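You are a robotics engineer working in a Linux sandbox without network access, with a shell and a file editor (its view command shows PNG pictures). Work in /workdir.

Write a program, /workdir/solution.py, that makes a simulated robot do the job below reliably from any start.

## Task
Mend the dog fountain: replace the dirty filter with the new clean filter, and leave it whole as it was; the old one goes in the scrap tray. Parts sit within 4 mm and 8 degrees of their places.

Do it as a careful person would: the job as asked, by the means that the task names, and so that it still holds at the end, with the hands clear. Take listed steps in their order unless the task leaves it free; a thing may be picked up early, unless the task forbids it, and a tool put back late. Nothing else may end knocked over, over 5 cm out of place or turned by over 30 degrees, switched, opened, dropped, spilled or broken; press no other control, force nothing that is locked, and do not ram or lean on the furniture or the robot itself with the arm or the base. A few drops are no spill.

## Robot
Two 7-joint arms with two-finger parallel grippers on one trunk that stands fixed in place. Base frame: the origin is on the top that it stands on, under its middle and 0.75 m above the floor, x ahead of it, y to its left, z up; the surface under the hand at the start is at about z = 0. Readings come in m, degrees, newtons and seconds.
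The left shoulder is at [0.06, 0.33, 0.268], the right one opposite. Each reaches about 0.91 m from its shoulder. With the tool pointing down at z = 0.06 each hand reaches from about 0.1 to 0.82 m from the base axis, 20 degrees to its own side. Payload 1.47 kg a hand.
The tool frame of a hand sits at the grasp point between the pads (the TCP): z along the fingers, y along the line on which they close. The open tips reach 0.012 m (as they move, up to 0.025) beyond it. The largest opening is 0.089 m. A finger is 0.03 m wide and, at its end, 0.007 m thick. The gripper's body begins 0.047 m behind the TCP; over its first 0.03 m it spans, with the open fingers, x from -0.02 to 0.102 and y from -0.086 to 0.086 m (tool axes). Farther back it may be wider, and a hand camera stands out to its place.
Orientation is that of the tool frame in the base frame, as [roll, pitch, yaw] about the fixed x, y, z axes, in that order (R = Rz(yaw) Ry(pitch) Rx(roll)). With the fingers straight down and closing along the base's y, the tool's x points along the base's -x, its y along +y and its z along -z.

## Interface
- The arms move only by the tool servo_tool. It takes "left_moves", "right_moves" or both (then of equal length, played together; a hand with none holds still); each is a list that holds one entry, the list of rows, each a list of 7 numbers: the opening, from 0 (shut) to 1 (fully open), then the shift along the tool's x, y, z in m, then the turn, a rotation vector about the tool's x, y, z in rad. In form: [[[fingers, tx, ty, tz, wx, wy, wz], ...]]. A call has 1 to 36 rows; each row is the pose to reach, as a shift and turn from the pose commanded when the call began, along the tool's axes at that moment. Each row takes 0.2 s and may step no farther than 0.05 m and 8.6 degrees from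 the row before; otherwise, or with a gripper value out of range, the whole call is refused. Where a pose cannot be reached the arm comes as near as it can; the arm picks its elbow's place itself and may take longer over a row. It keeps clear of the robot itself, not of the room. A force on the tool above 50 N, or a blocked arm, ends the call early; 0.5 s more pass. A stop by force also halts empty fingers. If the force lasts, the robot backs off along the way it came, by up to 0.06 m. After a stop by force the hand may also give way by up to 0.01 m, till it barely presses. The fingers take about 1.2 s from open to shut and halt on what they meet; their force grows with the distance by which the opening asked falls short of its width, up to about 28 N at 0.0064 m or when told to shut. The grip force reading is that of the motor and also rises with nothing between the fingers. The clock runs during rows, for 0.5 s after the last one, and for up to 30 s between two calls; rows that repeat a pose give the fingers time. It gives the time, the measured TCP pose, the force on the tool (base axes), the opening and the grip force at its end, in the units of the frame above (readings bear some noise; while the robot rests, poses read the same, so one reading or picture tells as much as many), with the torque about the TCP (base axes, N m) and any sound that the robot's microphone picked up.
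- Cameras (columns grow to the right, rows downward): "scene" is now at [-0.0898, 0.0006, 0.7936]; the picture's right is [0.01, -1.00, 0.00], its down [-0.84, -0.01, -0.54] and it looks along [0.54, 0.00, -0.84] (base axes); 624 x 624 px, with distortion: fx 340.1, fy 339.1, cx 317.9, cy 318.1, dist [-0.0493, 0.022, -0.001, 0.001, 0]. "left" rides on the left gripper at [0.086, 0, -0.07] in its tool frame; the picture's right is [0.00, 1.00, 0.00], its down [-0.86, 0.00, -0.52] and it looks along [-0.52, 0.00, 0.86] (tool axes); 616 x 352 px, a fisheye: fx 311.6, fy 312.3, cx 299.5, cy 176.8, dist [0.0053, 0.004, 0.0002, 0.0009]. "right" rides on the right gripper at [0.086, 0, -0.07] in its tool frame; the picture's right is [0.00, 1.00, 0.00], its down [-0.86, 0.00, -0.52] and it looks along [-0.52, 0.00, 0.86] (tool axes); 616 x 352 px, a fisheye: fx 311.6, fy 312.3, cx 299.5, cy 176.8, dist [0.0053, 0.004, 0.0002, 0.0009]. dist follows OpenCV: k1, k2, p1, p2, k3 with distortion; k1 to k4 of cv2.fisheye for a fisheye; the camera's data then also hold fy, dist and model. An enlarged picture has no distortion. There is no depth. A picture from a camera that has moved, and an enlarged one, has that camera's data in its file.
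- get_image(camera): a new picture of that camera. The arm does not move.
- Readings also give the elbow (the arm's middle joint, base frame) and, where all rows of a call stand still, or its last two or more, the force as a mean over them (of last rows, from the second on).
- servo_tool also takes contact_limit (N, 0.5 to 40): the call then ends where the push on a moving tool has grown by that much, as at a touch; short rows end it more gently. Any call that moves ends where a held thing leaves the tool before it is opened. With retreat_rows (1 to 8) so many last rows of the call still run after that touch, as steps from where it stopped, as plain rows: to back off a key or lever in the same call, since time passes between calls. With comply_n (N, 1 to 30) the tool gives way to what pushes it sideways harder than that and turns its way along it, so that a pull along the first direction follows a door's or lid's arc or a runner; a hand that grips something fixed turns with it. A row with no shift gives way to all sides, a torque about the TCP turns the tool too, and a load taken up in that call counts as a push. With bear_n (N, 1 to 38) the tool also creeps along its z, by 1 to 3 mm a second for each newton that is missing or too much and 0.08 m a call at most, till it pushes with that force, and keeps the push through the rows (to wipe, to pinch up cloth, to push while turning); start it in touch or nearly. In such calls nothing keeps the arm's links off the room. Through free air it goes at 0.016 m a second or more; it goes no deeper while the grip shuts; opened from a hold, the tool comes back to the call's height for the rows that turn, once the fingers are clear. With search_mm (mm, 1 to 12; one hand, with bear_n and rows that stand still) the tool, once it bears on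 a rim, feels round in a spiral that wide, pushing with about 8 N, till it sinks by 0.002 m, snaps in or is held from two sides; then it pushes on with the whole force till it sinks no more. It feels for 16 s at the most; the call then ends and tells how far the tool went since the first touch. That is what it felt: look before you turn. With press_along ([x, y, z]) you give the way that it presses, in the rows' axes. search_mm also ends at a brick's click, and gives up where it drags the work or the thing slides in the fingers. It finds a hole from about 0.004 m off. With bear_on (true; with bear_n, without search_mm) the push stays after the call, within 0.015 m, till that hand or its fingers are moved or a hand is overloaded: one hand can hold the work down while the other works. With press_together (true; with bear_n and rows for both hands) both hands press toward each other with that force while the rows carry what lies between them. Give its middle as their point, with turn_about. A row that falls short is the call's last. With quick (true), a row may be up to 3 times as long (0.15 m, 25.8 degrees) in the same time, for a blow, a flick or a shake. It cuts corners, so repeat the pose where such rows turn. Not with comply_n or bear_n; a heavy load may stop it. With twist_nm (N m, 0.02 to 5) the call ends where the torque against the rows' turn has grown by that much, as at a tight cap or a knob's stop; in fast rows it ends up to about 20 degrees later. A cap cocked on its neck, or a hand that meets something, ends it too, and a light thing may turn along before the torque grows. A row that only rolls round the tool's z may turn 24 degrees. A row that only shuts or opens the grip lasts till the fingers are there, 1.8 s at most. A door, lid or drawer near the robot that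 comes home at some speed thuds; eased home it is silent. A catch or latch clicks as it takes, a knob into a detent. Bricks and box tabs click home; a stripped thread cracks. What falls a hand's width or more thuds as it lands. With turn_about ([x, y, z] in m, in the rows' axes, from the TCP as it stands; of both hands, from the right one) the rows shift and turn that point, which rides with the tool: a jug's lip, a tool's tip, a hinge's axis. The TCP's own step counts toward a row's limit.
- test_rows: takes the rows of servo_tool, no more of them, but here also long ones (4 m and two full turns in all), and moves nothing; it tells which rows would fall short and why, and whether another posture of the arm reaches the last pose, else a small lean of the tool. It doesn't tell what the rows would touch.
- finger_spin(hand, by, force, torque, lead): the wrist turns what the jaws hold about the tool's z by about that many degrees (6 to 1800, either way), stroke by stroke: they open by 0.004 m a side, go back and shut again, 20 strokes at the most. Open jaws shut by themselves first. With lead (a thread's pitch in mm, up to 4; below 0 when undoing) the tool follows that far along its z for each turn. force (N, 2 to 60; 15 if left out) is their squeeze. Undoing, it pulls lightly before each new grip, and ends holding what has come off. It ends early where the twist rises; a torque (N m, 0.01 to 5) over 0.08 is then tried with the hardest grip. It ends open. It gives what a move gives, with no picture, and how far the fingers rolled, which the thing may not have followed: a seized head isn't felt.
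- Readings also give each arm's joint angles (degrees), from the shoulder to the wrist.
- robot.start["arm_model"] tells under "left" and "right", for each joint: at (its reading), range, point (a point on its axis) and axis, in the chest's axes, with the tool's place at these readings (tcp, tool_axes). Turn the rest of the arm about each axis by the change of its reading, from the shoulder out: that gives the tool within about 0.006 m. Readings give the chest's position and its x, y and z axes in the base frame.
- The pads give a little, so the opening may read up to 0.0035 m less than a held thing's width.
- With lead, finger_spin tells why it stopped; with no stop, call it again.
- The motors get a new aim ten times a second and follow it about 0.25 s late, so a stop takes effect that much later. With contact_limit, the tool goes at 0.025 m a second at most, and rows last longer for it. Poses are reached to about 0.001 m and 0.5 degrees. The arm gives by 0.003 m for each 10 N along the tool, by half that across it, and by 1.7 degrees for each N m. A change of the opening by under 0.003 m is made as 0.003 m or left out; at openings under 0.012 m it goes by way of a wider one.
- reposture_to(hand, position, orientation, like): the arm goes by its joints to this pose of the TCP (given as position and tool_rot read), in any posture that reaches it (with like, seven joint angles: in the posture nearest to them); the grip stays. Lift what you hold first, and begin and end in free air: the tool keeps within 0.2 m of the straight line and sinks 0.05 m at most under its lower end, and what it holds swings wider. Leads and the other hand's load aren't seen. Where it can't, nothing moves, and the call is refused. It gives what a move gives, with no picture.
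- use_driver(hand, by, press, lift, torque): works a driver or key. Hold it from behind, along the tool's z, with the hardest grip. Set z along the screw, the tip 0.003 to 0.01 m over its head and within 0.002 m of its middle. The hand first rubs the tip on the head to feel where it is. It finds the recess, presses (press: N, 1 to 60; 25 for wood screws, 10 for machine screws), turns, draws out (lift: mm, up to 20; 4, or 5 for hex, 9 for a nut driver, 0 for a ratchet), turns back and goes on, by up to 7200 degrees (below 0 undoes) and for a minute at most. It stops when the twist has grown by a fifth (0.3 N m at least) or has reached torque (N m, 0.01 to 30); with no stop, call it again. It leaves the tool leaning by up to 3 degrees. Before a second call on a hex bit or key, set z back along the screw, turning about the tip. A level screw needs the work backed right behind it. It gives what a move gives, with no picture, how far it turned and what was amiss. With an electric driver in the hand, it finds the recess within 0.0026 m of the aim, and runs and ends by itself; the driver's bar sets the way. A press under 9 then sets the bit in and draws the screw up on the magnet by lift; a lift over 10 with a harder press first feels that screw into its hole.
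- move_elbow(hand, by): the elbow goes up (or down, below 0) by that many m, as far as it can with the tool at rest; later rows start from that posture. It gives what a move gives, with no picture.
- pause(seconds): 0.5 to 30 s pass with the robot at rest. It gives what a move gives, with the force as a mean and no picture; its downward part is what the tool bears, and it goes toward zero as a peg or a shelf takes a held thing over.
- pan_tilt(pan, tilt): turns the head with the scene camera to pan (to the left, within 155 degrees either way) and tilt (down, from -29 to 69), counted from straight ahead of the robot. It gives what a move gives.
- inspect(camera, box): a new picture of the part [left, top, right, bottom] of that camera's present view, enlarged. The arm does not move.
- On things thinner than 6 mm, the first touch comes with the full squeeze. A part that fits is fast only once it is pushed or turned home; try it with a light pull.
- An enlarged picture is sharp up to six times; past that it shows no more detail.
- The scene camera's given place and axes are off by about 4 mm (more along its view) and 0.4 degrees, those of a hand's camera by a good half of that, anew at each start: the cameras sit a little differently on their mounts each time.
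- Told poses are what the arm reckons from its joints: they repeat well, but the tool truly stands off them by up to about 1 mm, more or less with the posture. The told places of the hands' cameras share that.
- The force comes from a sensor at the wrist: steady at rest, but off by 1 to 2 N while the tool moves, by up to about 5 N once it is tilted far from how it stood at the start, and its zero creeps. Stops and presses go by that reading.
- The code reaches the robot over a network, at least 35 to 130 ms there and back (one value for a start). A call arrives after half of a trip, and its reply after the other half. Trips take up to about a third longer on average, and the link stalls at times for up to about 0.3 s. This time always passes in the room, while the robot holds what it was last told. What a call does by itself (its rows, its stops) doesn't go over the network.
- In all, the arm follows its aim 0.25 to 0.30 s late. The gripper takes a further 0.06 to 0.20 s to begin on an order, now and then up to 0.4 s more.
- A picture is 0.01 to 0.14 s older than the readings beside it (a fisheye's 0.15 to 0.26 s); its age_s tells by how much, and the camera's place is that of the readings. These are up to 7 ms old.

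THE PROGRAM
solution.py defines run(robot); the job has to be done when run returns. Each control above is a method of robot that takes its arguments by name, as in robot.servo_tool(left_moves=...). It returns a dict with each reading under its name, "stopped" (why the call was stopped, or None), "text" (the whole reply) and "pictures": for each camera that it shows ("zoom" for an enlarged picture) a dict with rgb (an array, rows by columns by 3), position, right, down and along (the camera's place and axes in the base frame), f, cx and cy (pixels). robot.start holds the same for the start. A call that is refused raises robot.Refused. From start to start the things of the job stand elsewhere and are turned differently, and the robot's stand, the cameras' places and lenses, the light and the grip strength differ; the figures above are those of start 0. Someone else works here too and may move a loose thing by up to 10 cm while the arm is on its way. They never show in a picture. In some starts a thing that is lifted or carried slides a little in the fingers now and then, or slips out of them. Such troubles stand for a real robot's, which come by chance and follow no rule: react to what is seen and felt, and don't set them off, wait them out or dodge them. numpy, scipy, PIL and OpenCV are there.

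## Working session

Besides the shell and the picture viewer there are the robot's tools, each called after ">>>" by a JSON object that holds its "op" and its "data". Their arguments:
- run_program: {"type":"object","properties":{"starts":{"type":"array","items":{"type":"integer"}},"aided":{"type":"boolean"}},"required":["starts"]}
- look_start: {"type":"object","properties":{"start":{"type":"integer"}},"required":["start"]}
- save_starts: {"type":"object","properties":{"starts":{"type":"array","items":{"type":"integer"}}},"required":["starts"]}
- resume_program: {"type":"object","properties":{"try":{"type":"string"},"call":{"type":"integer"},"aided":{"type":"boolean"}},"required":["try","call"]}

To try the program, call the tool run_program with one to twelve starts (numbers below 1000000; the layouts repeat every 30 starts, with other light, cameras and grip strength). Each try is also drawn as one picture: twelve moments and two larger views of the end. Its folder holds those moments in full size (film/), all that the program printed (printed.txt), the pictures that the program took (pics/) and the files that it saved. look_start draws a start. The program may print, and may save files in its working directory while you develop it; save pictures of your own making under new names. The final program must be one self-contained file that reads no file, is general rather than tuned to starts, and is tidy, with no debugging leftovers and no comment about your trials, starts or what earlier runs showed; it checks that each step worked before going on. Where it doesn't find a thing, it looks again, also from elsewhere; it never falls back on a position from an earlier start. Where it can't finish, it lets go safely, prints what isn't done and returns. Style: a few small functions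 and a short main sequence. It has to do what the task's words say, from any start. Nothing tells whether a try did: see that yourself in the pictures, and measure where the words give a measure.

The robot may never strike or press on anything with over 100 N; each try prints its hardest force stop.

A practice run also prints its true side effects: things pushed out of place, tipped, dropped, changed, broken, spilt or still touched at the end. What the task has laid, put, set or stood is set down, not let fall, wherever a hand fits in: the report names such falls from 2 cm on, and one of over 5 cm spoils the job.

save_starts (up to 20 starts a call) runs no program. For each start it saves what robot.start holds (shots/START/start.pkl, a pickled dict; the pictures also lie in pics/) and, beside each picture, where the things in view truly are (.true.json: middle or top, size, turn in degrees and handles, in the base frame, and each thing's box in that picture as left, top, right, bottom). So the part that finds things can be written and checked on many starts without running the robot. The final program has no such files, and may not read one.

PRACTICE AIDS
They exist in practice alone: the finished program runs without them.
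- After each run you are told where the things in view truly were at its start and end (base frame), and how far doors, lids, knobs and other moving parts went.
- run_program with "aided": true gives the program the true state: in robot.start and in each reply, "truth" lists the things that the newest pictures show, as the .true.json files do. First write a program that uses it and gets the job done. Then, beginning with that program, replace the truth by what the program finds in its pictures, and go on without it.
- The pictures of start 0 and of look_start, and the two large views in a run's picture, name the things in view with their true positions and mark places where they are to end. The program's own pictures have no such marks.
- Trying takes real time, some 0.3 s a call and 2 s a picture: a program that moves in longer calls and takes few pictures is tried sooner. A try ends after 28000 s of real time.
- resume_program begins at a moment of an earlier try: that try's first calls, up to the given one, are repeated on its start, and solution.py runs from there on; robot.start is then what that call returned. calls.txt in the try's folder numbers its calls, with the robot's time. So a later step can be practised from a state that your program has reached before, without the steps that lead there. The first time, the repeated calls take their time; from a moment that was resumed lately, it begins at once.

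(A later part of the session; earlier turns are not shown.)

```bash
cd /workdir && ls && cat lib1.py && cat aided2.py
```

```text
aided1.py
aided2.py
lib0.py
lib1.py
mont.py
pics
runs
shots
solution.py
start0
import numpy as np, cv2, pickle, re
from scipy.spatial.transform import Rotation as Rot

def attitude(yaw=0.0, lean=0.0):
    return Rot.from_euler('z', yaw, degrees=True) * Rot.from_euler('y', 180 + lean, degrees=True)

UP = np.array([0, 0, 1.0])
LOG = []
class Lost(Exception): pass

class Arm:
    def __init__(s, robot, side):
        s.robot, s.side, s.last = robot, side, robot.start
        s.opening = 1.0
        s.p, s.R = s.measured()
    def read(s, k): return s.last[f'{s.side}_{k}']
    def measured(s):
        return np.array(s.read('position')), Rot.from_euler('xyz', s.read('tool_rot'), degrees=True)
    def move(s, p=None, R=None, width=None, step=0.035, hold=0, quiet=False, **kw):
        if width is not None: s.opening = width / 0.0888
        p = s.p if p is None else np.asarray(p, float)
        R = s.R if R is None else R
        d = s.R.inv().apply(p - s.p); w = (s.R.inv() * R).as_rotvec()
        n = int(max(1, np.ceil(np.linalg.norm(d) / step), np.ceil(np.degrees(np.linalg.norm(w)) / 8)))
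        n = min(n, 36 - hold)
        rows = [[s.opening, *(d * k / n), *(w * k / n)] for k in range(1, n + 1)]
        rows += [rows[-1]] * hold
        s.last = s.robot.servo_tool(**{s.side + '_moves': [[[float(x) for x in r] for r in rows]]}, **kw)
        q, Q = s.measured()
        if s.last['stopped'] and np.linalg.norm(p - s.p) > 1e-6:
            u = (p - s.p) / np.linalg.norm(p - s.p); p = s.p + u * np.dot(q - s.p, u)
        s.p, s.R = p, R
        if np.linalg.norm(s.read('wrist_force')) < 2.8:
            if np.linalg.norm(q - p) > 0.0013: s.p = q
            if (Q * R.inv()).magnitude() > np.radians(0.6): s.R = Q
        if not quiet or s.last['stopped'] or 'heard' in s.last['text']: s.say()
        return s.last
    def say(s):
        l, h = s.last, s.side
        extra = [x for x in l['text'].split('\n') if not x.startswith(('time','left_','right_','chest','head pan','left joints','right joints','stopped'))]
        print(round(l['time'],1), h[0], l[h+'_position'], l[h+'_tool_rot'], 'F', l[h+'_wrist_force'], 'w', l[h+'_width'], 'gf', l[h+'_gripper_force'], (l['stopped'] or '')[:70], extra or '')
    def look(s, tag, name=None):
        r = s.robot.get_image(camera=s.side)
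        T = {t['name']: t for t in r['truth']}
        LOG.append(dict(tag=tag, side=s.side, pic=r['pictures'][s.side], truth=T, tool=s.measured()[0], rot=s.read('tool_rot'), width=s.read('width')))
        if name:
            t = T.get(name)
            print('  ', tag, name, t and (t['centre'], t['yaw'], t['tilt'], t['foot_top_z']), 'rel', t and np.round((np.array(t['centre']) - s.measured()[0]) * 1000))
        return T
    def tcp(s, pad, R): return np.asarray(pad) - R.apply([0, 0, 0.0253])

def foot(t): return np.array([*t['centre'][:2], t['foot_top_z'][0]])

# name: grip height of the pad end above the foot, width, lean, offset
G = {'spout head': (0.005, 0.050, 0, 0), 'spout tube': (0.008, 0.024, 0, 0), 'drinking dish': (0.006, 0.032, 0, 0),
     'hair strainer': (0.005, 0.032, 0, 0), 'dirty filter': (0.0175, 0.032, 25, 0.004), 'clean filter': (0.0175, 0.032, 25, 0.004)}

def take(a, name, near, top=0.2):
    gz, w, lean, off = G[name]; R = attitude(0, lean)
    tcp = lambda f: a.tcp(f + UP * gz, R) + R.apply([off, 0, 0])
    a.move([*a.p[:2], max(top, a.p[2])], quiet=True)
    a.move([*tcp(near)[:2], max(top, tcp(near)[2] + 0.07)], R, width=w + 0.02, quiet=True)
    a.move(tcp(near) + UP * 0.07, R, hold=1, quiet=True)
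    for k in range(3):
        f = foot(a.look('above ' + name, name)[name])
        a.move(tcp(f) + UP * 0.03, R, hold=1, quiet=True)
        f2 = foot(a.look('close ' + name, name)[name])
        if np.linalg.norm(f2 - f) < 0.002: break
        print('   MOVED', name, f, f2); near = f2; a.move(tcp(near) + UP * 0.07, R, hold=1, quiet=True)
    a.move(tcp(f), R, step=0.01, hold=1, quiet=True)
    a.move(width=0)
    return a.p - f

def pull(a):
    z0 = a.p[2]; fs = []
    for k in range(24):
        r = a.move(a.p + UP * 0.001, quiet=True); fs.append(round(-a.read('wrist_force')[2]))
        if 'pop' in r['text'] or a.measured()[0][2] > z0 + 0.006: break
    print('   PULL', fs, 'pop' in r['text'])
    a.move(a.p + UP * 0.035, step=0.004, comply_n=3, hold=1)
    a.p, a.R = a.measured()

def held(a, name):
    T = a.look('held ' + name, name)
    if a.read('width') < G[name][1] - 0.005: raise Lost(name)
    return T

def put(a, name, spot, top=0.2, low=None):
    R = attitude(0, G[name][2])
    a.move([*a.p[:2], max(top, a.p[2])], R, step=0.01)
    T = held(a, name); off = a.p - foot(T[name])
    if low: off = off + UP * 0.0305
    a.move([*(spot + off)[:2], a.p[2]]); held(a, name)
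    a.move(spot + off + UP * 0.012, hold=1); held(a, name)
    a.move(spot + off - UP * 0.015, step=0.002, contact_limit=2)
    a.move(width=G[name][1] + 0.02, quiet=True)
    a.move(a.p + UP * 0.07, hold=1, quiet=True)
    a.look('left ' + name, name)

def fit(a, name, axis, seat, low=False, press=False):
    R = attitude(0, G[name][2])
    a.move(a.p + UP * 0.03, R, step=0.01)
    T = held(a, name); off = a.p - foot(T[name]) + UP * 0.0305 * low
    a.move([*a.p[:2], 0.165 + off[2]], R)
    a.move(axis + off + UP * 0.165); a.move(axis + off + UP * 0.156, hold=1, quiet=True)
    T = held(a, name)
    if 'dog fountain' in T: axis = foot(T['dog fountain']) * [1, 1, 0]
    off2 = a.measured()[0] - foot(T[name]) + UP * 0.0305 * low
    if np.linalg.norm(off2 - off) > 0.0015: print('   SLID', name, off2 - off); off = off2
    a.move(axis + off + UP * 0.153, hold=1)
    a.move(axis + off + UP * (seat - 0.003), step=0.004, contact_limit=4)
    print('   foot at', round(a.measured()[0][2] - off[2], 4), 'seat', seat)
    if press:
        a.move(hold=12, bear_n=26); a.move(hold=4, bear_n=1)
        print('   foot at', round(a.measured()[0][2] - off[2], 4), 'seat', seat)
    a.move(width=G[name][1] + 0.02, quiet=True)
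    a.p, a.R = a.measured()
    a.move([*a.p[:2], max(0.2, a.p[2] + 0.06)], step=0.02, hold=1, quiet=True)
    a.look('fitted ' + name, name)

import numpy as np, cv2, pickle, re
from scipy.spatial.transform import Rotation as Rot

def attitude(yaw=0.0, lean=0.0):
    return Rot.from_euler('z', yaw, degrees=True) * Rot.from_euler('y', 180 + lean, degrees=True)

UP = np.array([0, 0, 1.0])
LOG = []
class Lost(Exception): pass

class Arm:
    def __init__(s, robot, side):
        s.robot, s.side, s.last = robot, side, robot.start
        s.opening = 1.0
        s.p, s.R = s.measured()
    def read(s, k): return s.last[f'{s.side}_{k}']
    def measured(s):
        return np.array(s.read('position')), Rot.from_euler('xyz', s.read('tool_rot'), degrees=True)
    def move(s, p=None, R=None, width=None, step=0.035, hold=0, quiet=False, **kw):
        if width is not None: s.opening = width / 0.0888
        p = s.p if p is None else np.asarray(p, float)
        R = s.R if R is None else R
        d = s.R.inv().apply(p - s.p); w = (s.R.inv() * R).as_rotvec()
        n = int(max(1, np.ceil(np.linalg.norm(d) / step), np.ceil(np.degrees(np.linalg.norm(w)) / 8)))
        n = min(n, 36 - hold)
        rows = [[s.opening, *(d * k / n), *(w * k / n)] for k in range(1, n + 1)]
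        rows += [rows[-1]] * hold
        s.last = s.robot.servo_tool(**{s.side + '_moves': [[[float(x) for x in r] for r in rows]]}, **kw)
        q, Q = s.measured()
        if s.last['stopped'] and np.linalg.norm(p - s.p) > 1e-6:
            u = (p - s.p) / np.linalg.norm(p - s.p); p = s.p + u * np.dot(q - s.p, u)
        s.p, s.R = p, R
        if np.linalg.norm(s.read('wrist_force')) < 2.8:
            if np.linalg.norm(q - p) > 0.0013: s.p = q
            if (Q * R.inv()).magnitude() > np.radians(0.6): s.R = Q
        if not quiet or 'reach' in s.last['text'] or s.last['stopped'] or 'heard' in s.last['text']: s.say()
        return s.last
    def say(s):
        l, h = s.last, s.side
        extra = [x for x in l['text'].split('\n') if not x.startswith(('time','left_','right_','chest','head pan','left joints','right joints','stopped'))]
        print(round(l['time'],1), h[0], l[h+'_position'], l[h+'_tool_rot'], 'F', l[h+'_wrist_force'], 'w', l[h+'_width'], 'gf', l[h+'_gripper_force'], (l['stopped'] or '')[:70], extra or '')
    def look(s, tag, name=None):
        r = s.robot.get_image(camera=s.side)
        T = {t['name']: t for t in r['truth']}
        LOG.append(dict(tag=tag, side=s.side, pic=r['pictures'][s.side], truth=T, tool=s.measured()[0], rot=s.read('tool_rot'), width=s.read('width')))
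        if name:
            t = T.get(name)
            print('  ', tag, name, t and (t['centre'], t['yaw'], t['tilt'], t['foot_top_z']), 'rel', t and np.round((np.array(t['centre']) - s.measured()[0]) * 1000))
        return T
    def tcp(s, pad, R): return np.asarray(pad) - R.apply([0, 0, 0.0253])

def foot(t): return np.array([*t['centre'][:2], t['foot_top_z'][0]])

# name: grip height of the pad end above the foot, width, lean, offset
G = {'spout head': (0.005, 0.050, 0, 0), 'spout tube': (0.008, 0.024, 0, 0), 'drinking dish': (0.006, 0.032, 0, 0),
     'hair strainer': (0.005, 0.032, 0, 0), 'dirty filter': (0.0175, 0.032, 25, 0.004), 'clean filter': (0.0175, 0.032, 25, 0.004)}

def take(a, name, near, top=0.2):
    gz, w, lean, off = G[name]; R = attitude(0, lean)
    tcp = lambda f: a.tcp(f + UP * gz, R) + R.apply([off, 0, 0])
    a.move([*a.p[:2], max(top, a.p[2])], quiet=True)
    a.move([*tcp(near)[:2], max(top, tcp(near)[2] + 0.07)], R, width=w + 0.02, quiet=True)
    a.move(tcp(near) + UP * 0.07, R, hold=1, quiet=True)
    for k in range(3):
        f = foot(a.look('above ' + name, name)[name])
        a.move(tcp(f) + UP * 0.03, R, hold=1, quiet=True)
        f2 = foot(a.look('close ' + name, name)[name])
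        if np.linalg.norm(f2 - f) < 0.002: break
        print('   MOVED', name, f, f2); near = f2; a.move(tcp(near) + UP * 0.07, R, hold=1, quiet=True)
    a.move(tcp(f), R, step=0.01, hold=1, quiet=True)
    a.move(width=0)
    return a.p - f

def pull(a):
    z0 = a.p[2]; fs = []
    for k in range(24):
        r = a.move(a.p + UP * 0.001, quiet=True); fs.append(round(-a.read('wrist_force')[2]))
        if 'pop' in r['text'] or a.measured()[0][2] > z0 + 0.006: break
    print('   PULL', fs, 'pop' in r['text'])
    a.move(a.p + UP * 0.035, step=0.004, hold=1)

def steady(a, c):
    R = Rot.from_euler('x', 45, degrees=True) * attitude()
    tip = c + [0, -0.07, 0.107]
    a.move(a.tcp(tip + [0, -0.1, 0.1], R), R, width=0, quiet=True)
    a.move(a.tcp(tip + UP * 0.02, R), R, hold=1)
    a.move(a.tcp(tip - UP * 0.01, R), R, step=0.003, contact_limit=3)
    a.move(a.p - UP * 0.005, hold=1)
    a.robot.get_image(camera='scene')

def unsteady(a, home):
    a.move(a.p + [0, -0.01, 0.04]); a.move(home, attitude(), quiet=True)

def free_spot(a, radius, c, things):
    sh = np.array([0.06, 0.33 if a.side == 'left' else -0.33])
    X = np.stack(np.meshgrid(np.arange(0.166, 0.566, 0.005), c[1] + np.arange(-0.46, 0.46, 0.005)), -1).reshape(-1, 2)
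    d = lambda p, Y=X: np.linalg.norm(Y - p[:2], axis=1)
    edge = np.min([0.2, 0.46] - abs(X - c[:2] - [0.03, 0]), axis=1) - radius + 0.03
    tray = np.linalg.norm(np.maximum(abs(X - c[:2] - [0.1, -0.36]) - 0.075, 0), axis=1) - radius
    room = np.min([edge, tray, d(c) - 0.097 - max(radius, 0.06), d(c, X - [0.09, 0]) - 0.115] + [d(p) - r - radius for p, r in things], axis=0)
    score = np.minimum(room, 0.05) - 0.05 * d(c) - 0.03 * d(sh) - (d(sh) < 0.22) - (d(sh) > 0.6)
    k = score.argmax(); spot = np.array([*X[k], 0.006]); things.append((spot, radius))
    print('   SPOT', spot, room[k].round(3)); return spot

def held(a, name):
    T = a.look('held ' + name, name)
    if a.read('width') < G[name][1] - 0.005: raise Lost(name)
    return T

def put(a, name, spot, top=0.2, low=None):
    R = attitude(0, G[name][2])
    a.move([*a.p[:2], max(top, a.p[2])], R, step=0.01)
    T = held(a, name); off = a.p - foot(T[name])
    if low: off = off + UP * 0.0305
    a.move([*(spot + off)[:2], a.p[2]])
    a.move(spot + off + UP * 0.012, hold=1); held(a, name)
    a.move(spot + off - UP * 0.015, step=0.002, contact_limit=2)
    a.move(width=G[name][1] + 0.02, quiet=True)
    a.move(a.p + UP * 0.07, hold=1, quiet=True)
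    a.look('left ' + name, name)

def fit(a, name, axis, seat, low=False, press=False):
    R = attitude(0, G[name][2])
    a.move(a.p + UP * 0.03, R, step=0.01)
    T = held(a, name); off = a.p - foot(T[name]) + UP * 0.0305 * low
    a.move([*a.p[:2], 0.165 + off[2]], R)
    a.move(axis + off + UP * 0.165); a.move(axis + off + UP * 0.156, hold=1, quiet=True)
    T = held(a, name)
    for n in ('drinking dish', 'dog fountain'):
        if n in T and n != name: axis = np.array([*T[n]['centre'][:2], axis[2]])
    off2 = a.measured()[0] - foot(T[name]) + UP * 0.0305 * low
    if np.linalg.norm(off2 - off) > 0.0015: print('   SLID', name, off2 - off); off = off2
    a.move(axis + off + UP * 0.153, hold=1)
    for k in range(4):
        a.move(axis + off + UP * (seat - 0.003), step=0.004, contact_limit=4 + 2 * k)
        if a.measured()[0][2] - off[2] < seat + 0.004: break
    print('   foot at', round(a.measured()[0][2] - off[2], 4), 'seat', seat)
    if press:
        a.move(hold=12, bear_n=24); a.move(hold=4, bear_n=1)
        print('   foot at', round(a.measured()[0][2] - off[2], 4), 'seat', seat)
    a.move(width=G[name][1] + 0.02, quiet=True)
    a.p, a.R = a.measured()
    a.move([*a.p[:2], max(0.2, a.p[2] + 0.06)], step=0.02, hold=1, quiet=True)
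    a.look('fitted ' + name, name)

def job(robot):
    L, Rr = Arm(robot, 'left'), Arm(robot, 'right')
    T = {t['name']: t for t in robot.start['truth']}
    c = foot(T['drinking dish']) * [1, 1, 0]; B = c + UP * 0.006
    homeL, homeR = c + [-0.03, 0.33, 0.27], c + [-0.03, -0.3, 0.27]
    for a, o, home, sg in ((Rr, L, homeL, 1), (L, Rr, homeR, -1)):
        o.move(home, attitude(), quiet=True)
        for yaw, lean in ((0, 0), (-sg * 70, 25), (0, 25)):
            a.move(c + [0.0, 0, 0.24], attitude(yaw, lean), hold=1); a.look('calib')
    things = [(foot(T['clean filter']), 0.055)]
    sd = free_spot(Rr, 0.097, c, things); ss = free_spot(Rr, 0.06, c, things)
    sh = free_spot(L, 0.035, c, things); st = free_spot(L, 0.035, c, things)
    steady(Rr, c)
    take(L, 'spout head', foot(T['spout head']), 0.24); pull(L)
    both = held(L, 'spout head').get('spout tube', {'centre': [0, 0, 1]})['centre'][2] > 0.155
    print('   BOTH', both)
    put(L, 'spout head', sh, 0.225, low=both)
    if not both:
        take(L, 'spout tube', c + UP * 0.124); pull(L); put(L, 'spout tube', st)
    L.move([*L.p[:2], 0.25], quiet=True); L.move(homeL, quiet=True); unsteady(Rr, homeR)
    take(Rr, 'drinking dish', c + UP * 0.104); put(Rr, 'drinking dish', sd)
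    take(Rr, 'hair strainer', c + UP * 0.082); put(Rr, 'hair strainer', ss)
    take(Rr, 'dirty filter', c + UP * 0.056); put(Rr, 'dirty filter', c + [0.1, -0.36, 0.01], 0.21)
    Rr.move([*Rr.p[:2], 0.22], quiet=True); Rr.move(c + [0.01, 0, 0.22], hold=1, quiet=True); Rr.look('empty'); Rr.move(homeR, attitude(), quiet=True)
    take(L, 'clean filter', foot(T['clean filter'])); fit(L, 'clean filter', c, 0.056); L.move(homeL, attitude(), quiet=True)
    take(Rr, 'hair strainer', ss); fit(Rr, 'hair strainer', c, 0.082)
    take(Rr, 'drinking dish', sd); fit(Rr, 'drinking dish', c, 0.104); Rr.move(homeR, quiet=True)
    if not both:
        take(L, 'spout tube', st); fit(L, 'spout tube', c, 0.124, press=True)
        take(L, 'spout head', sh); c2 = c + UP * 0.016; fit(L, 'spout head', c2, 0.154 - 0.016, press=True)
    else:
        take(L, 'spout head', sh + UP * 0.0305); fit(L, 'spout head', c, 0.124, low=True, press=True)
    L.move(homeL)

def run(robot):
    try: job(robot)
    except Lost as e:
        print('LOST', e); robot.pause(seconds=1)
        for cam in ('scene', 'left', 'right'):
            print([(t['name'], t['centre'], t['tilt']) for t in robot.get_image(camera=cam)['truth'] if t['name'] in G])
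    finally:
        pickle.dump(LOG, open('log.pkl', 'wb'))
```

```bash
cd /workdir && ls runs runs/012_start4 runs/012_start4/pics | head -120; cat mont.py; python3 -c "
import pickle
L=pickle.load(open('runs/012_start1/log.pkl','rb'))
for i,e in enumerate(L): print(i,e['tag'],e['side'],e['tool'].round(3),e['rot'],e['width'])
print({k:(v if k!='rgb' else v.shape) for k,v in L[0]['pic'].items()})
print(L[0]['truth'])
"
```

```text
runs:
003_start0
004_start0
005_start0
006_start0
006_start1
006_start2
006_start3
006_start4
006_start5
007_start0
008_start0
009_start0
009_start4
010_start4
011_start4
012_start1
012_start10
012_start11
012_start14
012_start18
012_start2
012_start3
012_start5
012_start6
012_start7
012_start8
012_start9
import sys
from PIL import Image, ImageDraw
out, cols = sys.argv[1], int(sys.argv[2])
ims=[Image.open(f).convert('RGB') for f in sys.argv[3:]]
w=max(i.width for i in ims); h=max(i.height for i in ims)
M=Image.new('RGB',(w*cols,h*((len(ims)+cols-1)//cols)))
for k,im in enumerate(ims):
    ImageDraw.Draw(im).text((3,3),'/'.join(sys.argv[3+k].split('/')[-3:]),fill=(255,0,255))
    M.paste(im,(w*(k%cols),h*(k//cols)))
M.save(out)
0 calib right [0.336 0.001 0.239] [-180.0, 0.0, -180.0] 0.0887
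1 calib right [ 0.336 -0.     0.24 ] [-179.9, -25.1, 110.0] 0.0887
2 calib right [0.336 0.    0.24 ] [179.8, -24.9, -179.9] 0.0887
3 calib left [ 0.336 -0.     0.24 ] [180.0, -0.1, -180.0] 0.0887
4 calib left [0.336 0.    0.24 ] [179.8, -25.2, -109.9] 0.0887
5 calib left [0.335 0.    0.241] [-179.8, -24.9, -179.9] 0.0887
6 above spout head left [0.336 0.    0.255] [-179.8, 0.2, -179.6] 0.07
7 close spout head left [ 0.336 -0.     0.215] [-179.8, 0.2, -179.7] 0.07
8 held spout head left [ 0.337 -0.     0.223] [-179.7, 0.2, -179.6] 0.05
9 held spout head left [ 0.337 -0.     0.225] [-179.7, 0.2, -179.7] 0.05
10 held spout head left [0.22  0.174 0.079] [-179.7, 0.3, -179.6] 0.05
11 left spout head left [0.22  0.174 0.136] [-179.7, 0.2, -179.7] 0.07
12 above drinking dish right [0.336 0.001 0.204] [-179.5, 0.0, 179.9] 0.052
13 close drinking dish right [ 0.336 -0.001  0.165] [-179.4, 0.0, 179.9] 0.052
14 held drinking dish right [ 0.336 -0.     0.2  ] [-180.0, 0.0, 179.9] 0.032
15 held drinking dish right [ 0.26  -0.209  0.05 ] [-180.0, -0.1, 179.9] 0.032
16 left drinking dish right [ 0.26  -0.209  0.106] [-180.0, 0.0, -180.0] 0.0524
17 above hair strainer right [0.335 0.    0.182] [179.8, -0.2, -179.7] 0.0524
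18 close hair strainer right [ 0.336 -0.     0.142] [179.8, -0.2, -179.7] 0.0524
19 held hair strainer right [ 0.336 -0.     0.2  ] [179.8, -0.2, -179.7] 0.032
20 held hair strainer right [ 0.465 -0.164  0.047] [179.8, -0.1, -179.7] 0.0317
21 left hair strainer right [ 0.466 -0.166  0.106] [179.8, -0.2, -179.7] 0.0517
22 above dirty filter right [ 0.344 -0.001  0.168] [179.8, -25.1, -179.7] 0.0517
23 close dirty filter right [ 0.345 -0.002  0.127] [179.8, -25.1, -179.7] 0.0517
24 held dirty filter right [ 0.344 -0.001  0.211] [179.8, -25.1, -179.7] 0.032
25 held dirty filter right [ 0.442 -0.36   0.063] [179.8, -25.2, -179.8] 0.032
26 left dirty filter right [ 0.442 -0.36   0.122] [179.9, -25.2, -179.8] 0.052
27 empty right [0.345 0.    0.221] [179.9, -25.3, -179.8] 0.052
28 above clean filter left [0.42  0.393 0.118] [-179.6, -24.8, -179.9] 0.052
29 close clean filter left [0.42  0.393 0.078] [-179.6, -24.8, -179.9] 0.052
30 held clean filter left [0.42  0.393 0.079] [-179.6, -24.8, -179.9] 0.0317
31 held clean filter left [ 0.341 -0.     0.199] [-179.6, -24.8, -179.9] 0.0317
32 fitted clean filter left [ 0.344 -0.001  0.2  ] [-179.6, -24.8, -179.9] 0.0524
33 above hair strainer right [ 0.466 -0.165  0.105] [179.9, -0.2, -179.9] 0.052
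34 close hair strainer right [ 0.466 -0.165  0.066] [179.9, -0.2, -179.9] 0.052
35 held hair strainer right [ 0.466 -0.164  0.066] [179.8, -0.2, -179.9] 0.0317
36 held hair strainer right [ 0.336 -0.001  0.186] [179.8, -0.2, -179.9] 0.0317
37 fitted hair strainer right [ 0.337 -0.001  0.2  ] [179.9, -0.2, -179.9] 0.0517
38 above drinking dish right [ 0.26  -0.21   0.107] [-180.0, 0.0, -179.9] 0.0517
39 close drinking dish right [ 0.262 -0.209  0.068] [-180.0, 0.0, -179.9] 0.0517
40 held drinking dish right [ 0.261 -0.209  0.094] [179.9, 0.1, -179.9] 0.0
{'position': array([0.2499, 0.0006, 0.3108]), 'right': array([ 1.6e-03,  1.0e+00, -1.0e-04]), 'down': array([ 0.8559, -0.0013,  0.5171]), 'along': array([ 0.5171, -0.0009, -0.8559]), 'f': 311.6, 'cx': 299.5, 'cy': 176.8, 'fy': 312.3, 'dist': array([0.0053, 0.004 , 0.0002, 0.0009]), 'model': 'fisheye', 'age_s': 0.159, 'rgb': (352, 616, 3)}
{'clean filter': {'name': 'clean filter', 'centre': [0.413, 0.394, 0.019], 'size': [0.11, 0.11, 0.026], 'yaw': -54.0, 'tilt': 0, 'foot_top_z': [0.006, 0.032]}, 'drinking dish': {'name': 'drinking dish', 'centre': [0.336, 0.0, 0.114], 'size': [0.194, 0.194, 0.02], 'yaw': -90.0, 'tilt': 0, 'foot_top_z': [0.104, 0.124]}, 'spout tube': {'name': 'spout tube', 'centre': [0.336, 0.0, 0.144], 'size': [0.024, 0.024, 0.04], 'yaw': -90.0, 'tilt': 0, 'foot_top_z': [0.124, 0.164]}, 'spout head': {'name': 'spout head', 'centre': [0.336, 0.0, 0.166], 'size': [0.05, 0.05, 0.023], 'yaw': -90.0, 'tilt': 0, 'foot_top_z': [0.155, 0.178]}, 'fountain scrap': {'name': 'fountain scrap', 'top': [0.436, -0.36, 0.01], 'size': [0.144, 0.144], 'yaw': -90.0}, 'dog fountain': {'name': 'dog fountain', 'centre': [0.336, 0.0, 0.077], 'size': [0.184, 0.184, 0.142], 'yaw': -90.0, 'tilt': 0, 'foot_top_z': [0.006, 0.148]}, 'grey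 work board': {'name': 'grey work board', 'centre': [0.366, 0.0, 0.003], 'size': [0.92, 0.4, 0.006], 'yaw': -90.0, 'tilt': 0, 'foot_top_z': [0.0, 0.006]}, 'yellow t-shirt': {'name': 'yellow t-shirt', 'centre': [0.692, -0.009, 0.032], 'corners': [[0.793, -0.06, 0.004], [0.645, 0.108, 0.008], [0.593, 0.035, 0.002], [0.763, -0.109, 0.004]], 'top_z': 0.111, 'own_corners': [[0.771, -0.005, 0.001], [0.699, -0.013, 0.001], [0.643, 0.089, 0.001], [0.747, -0.086, 0.001]], 'lies_open': 0.21, 'neck': [0.608, 0.013, 0.005]}, 'scrap tray': {'name': 'scrap tray', 'centre': [0.436, -0.36, 0.019], 'size': [0.15, 0.15, 0.025], 'yaw': -90.0, 'tilt': 0, 'foot_top_z': [0.006, 0.031]}}ls: cannot access 'runs/012_start4': No such file or directory
ls: cannot access 'runs/012_start4/pics': No such file or directory
```

View /workdir/start0/pics/000_scene.png

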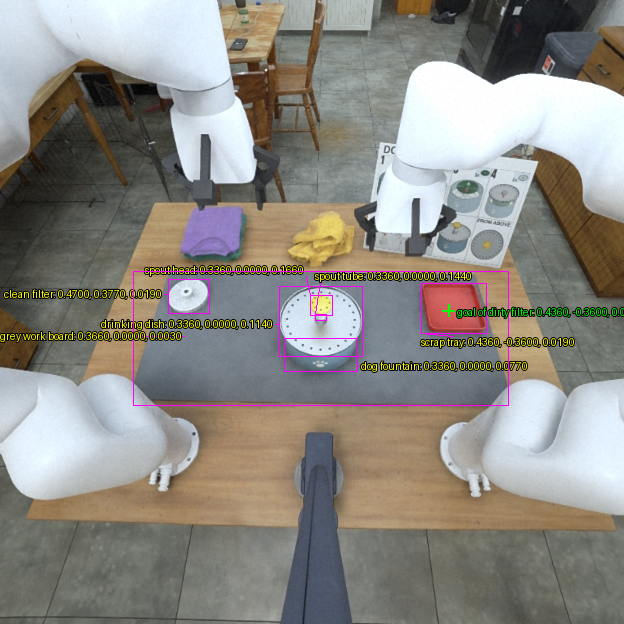

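```bash
cd /workdir && cat > show.py <<'E'
import sys, pickle, numpy as np, cv2
from PIL import Image, ImageDraw
def sheet(ims, labels, cols, out):
    w=max(i.shape[1] for i in ims); h=max(i.shape[0] for i in ims)
    M=Image.new('RGB',(w*cols,h*((len(ims)+cols-1)//cols)))
    for k,(a,l) in enumerate(zip(ims,labels)):
        im=Image.fromarray(np.ascontiguousarray(a)).convert('RGB'); ImageDraw.Draw(im).text((3,3),str(l),fill=(255,0,255)); M.paste(im,(w*(k%cols),h*(k//cols)))
    M.save(out)
if __name__=='__main__':
    L=pickle.load(open(f'runs/{sys.argv[1]}/log.pkl','rb'))
    idx=[int(x) for x in sys.argv[2:]]
    sheet([L[i]['pic']['rgb'] for i in idx],[f"{i} {L[i]['tag']}" for i in idx],3,'pics/v.png')
E
python3 -c "
import pickle,glob
for f in sorted(glob.glob('runs/*/log.pkl')):
    L=pickle.load(open(f,'rb')); print(f,len(L))
L=pickle.load(open('runs/012_start6/log.pkl','rb'))
for i,e in enumerate(L): print(i,e['tag'],end='; ')
"; python3 show.py 012_start6 0 1 2 6 7 8 10 11 12 13 14 16
```

```text
runs/009_start0/log.pkl 54
runs/009_start4/log.pkl 58
runs/011_start4/log.pkl 58
runs/012_start1/log.pkl 41
runs/012_start10/log.pkl 48
runs/012_start11/log.pkl 58
runs/012_start14/log.pkl 41
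runs/012_start18/log.pkl 58
runs/012_start2/log.pkl 48
runs/012_start3/log.pkl 48
runs/012_start5/log.pkl 41
runs/012_start6/log.pkl 46
runs/012_start7/log.pkl 46
runs/012_start8/log.pkl 41
runs/012_start9/log.pkl 50
0 calib; 1 calib; 2 calib; 3 calib; 4 calib; 5 calib; 6 above spout head; 7 close spout head; 8 held spout head; 9 held spout head; 10 held spout head; 11 left spout head; 12 above spout tube; 13 close spout tube; 14 held spout tube; 15 held spout tube; 16 left spout tube; 17 above drinking dish; 18 close drinking dish; 19 held drinking dish; 20 held drinking dish; 21 left drinking dish; 22 above hair strainer; 23 close hair strainer; 24 held hair strainer; 25 held hair strainer; 26 left hair strainer; 27 above dirty filter; 28 close dirty filter; 29 held dirty filter; 30 held dirty filter; 31 left dirty filter; 32 empty; 33 above clean filter; 34 close clean filter; 35 held clean filter; 36 held clean filter; 37 fitted clean filter; 38 above hair strainer; 39 close hair strainer; 40 held hair strainer; 41 held hair strainer; 42 fitted hair strainer; 43 above drinking dish; 44 close drinking dish; 45 held drinking dish; 
```

View /workdir/pics/v.png

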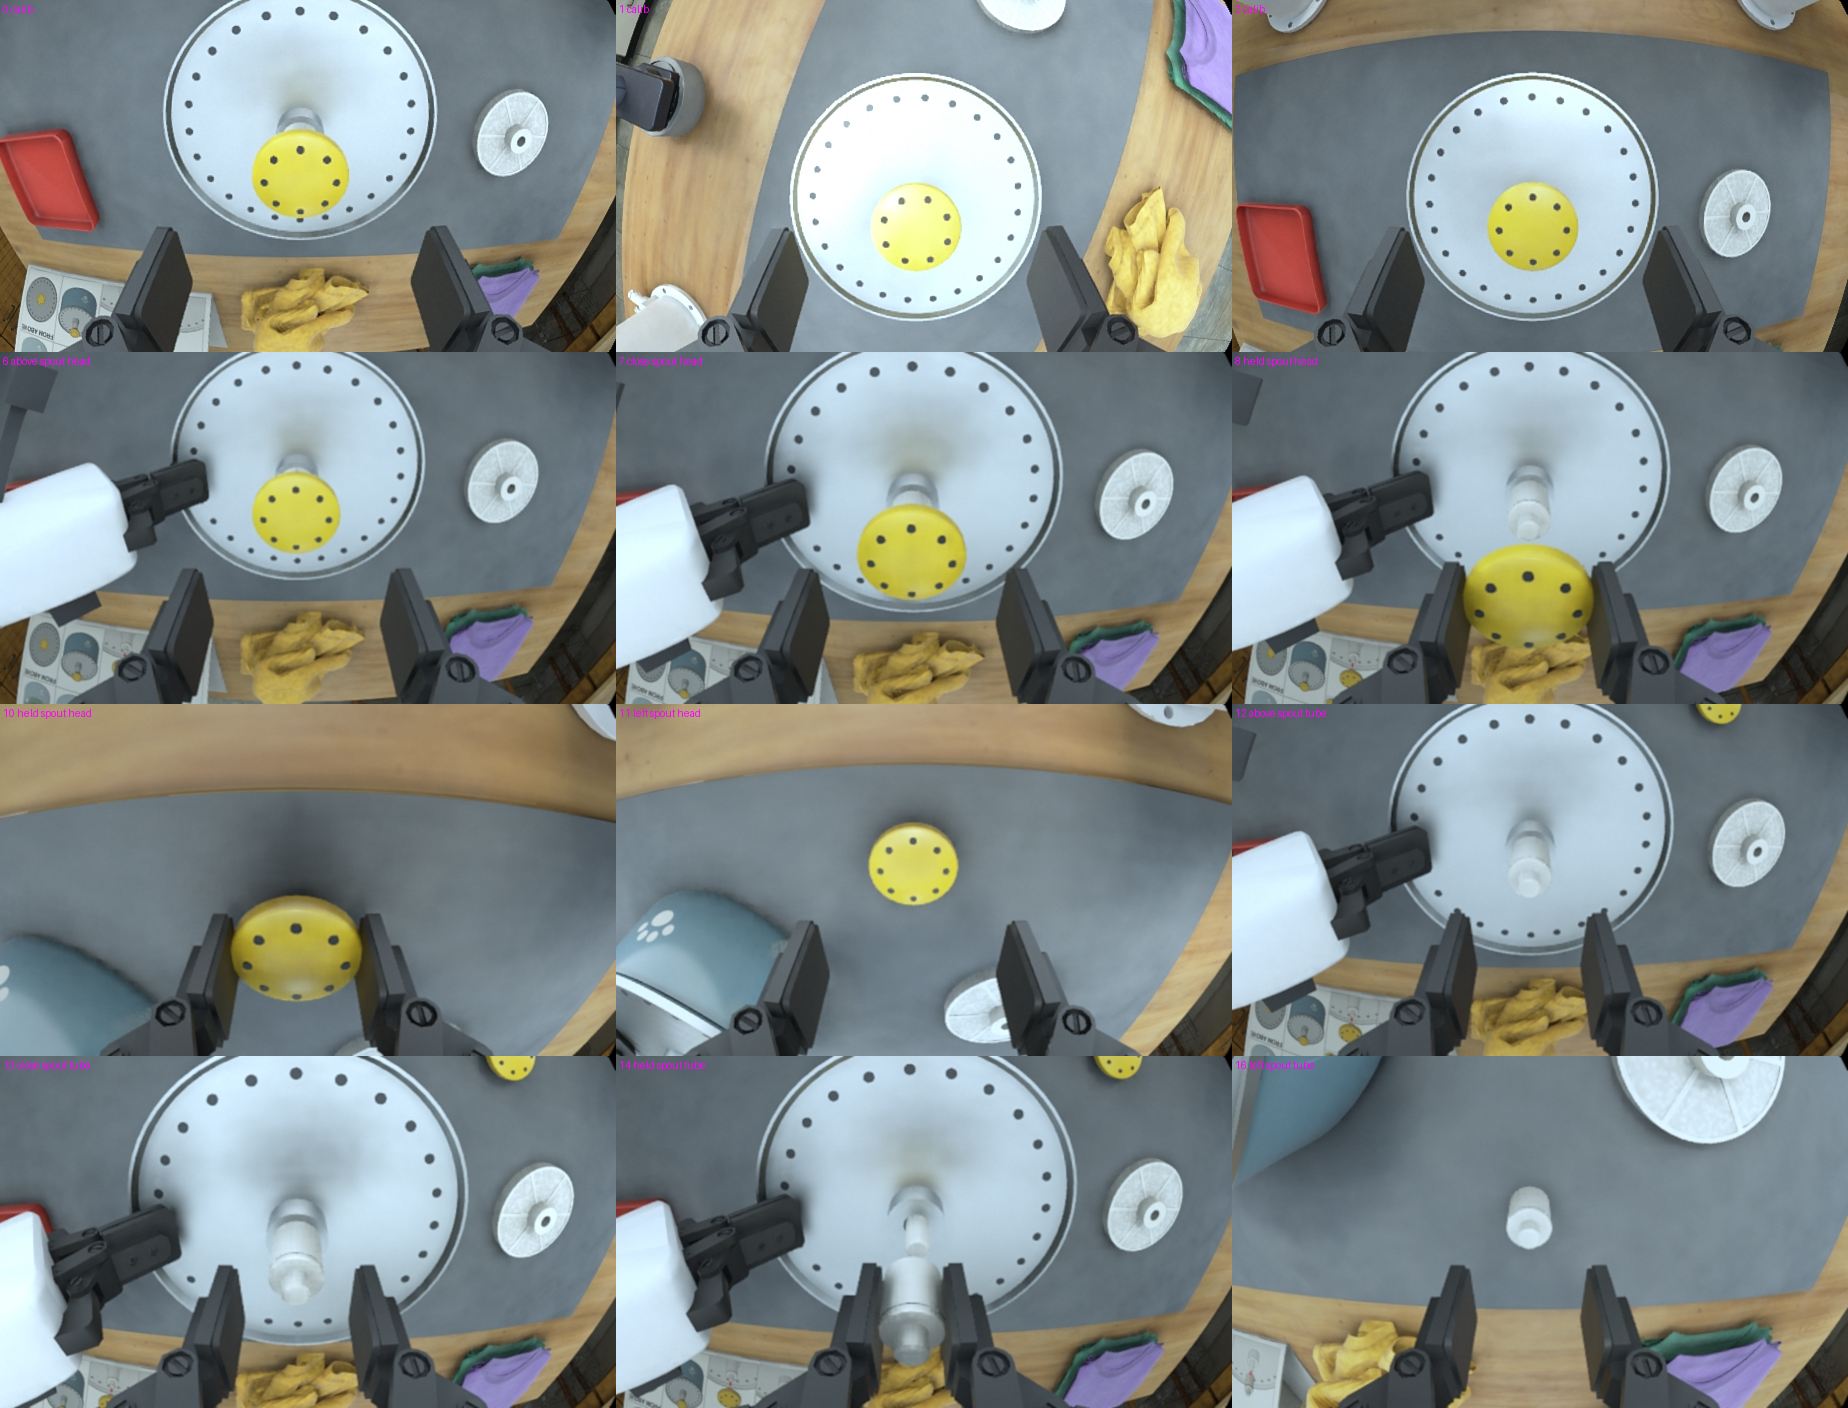

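```bash
cd /workdir && python3 show.py 012_start6 17 19 21 22 24 26 27 29 31 32 34 36 37 39 41
```

```text
(no output)
```

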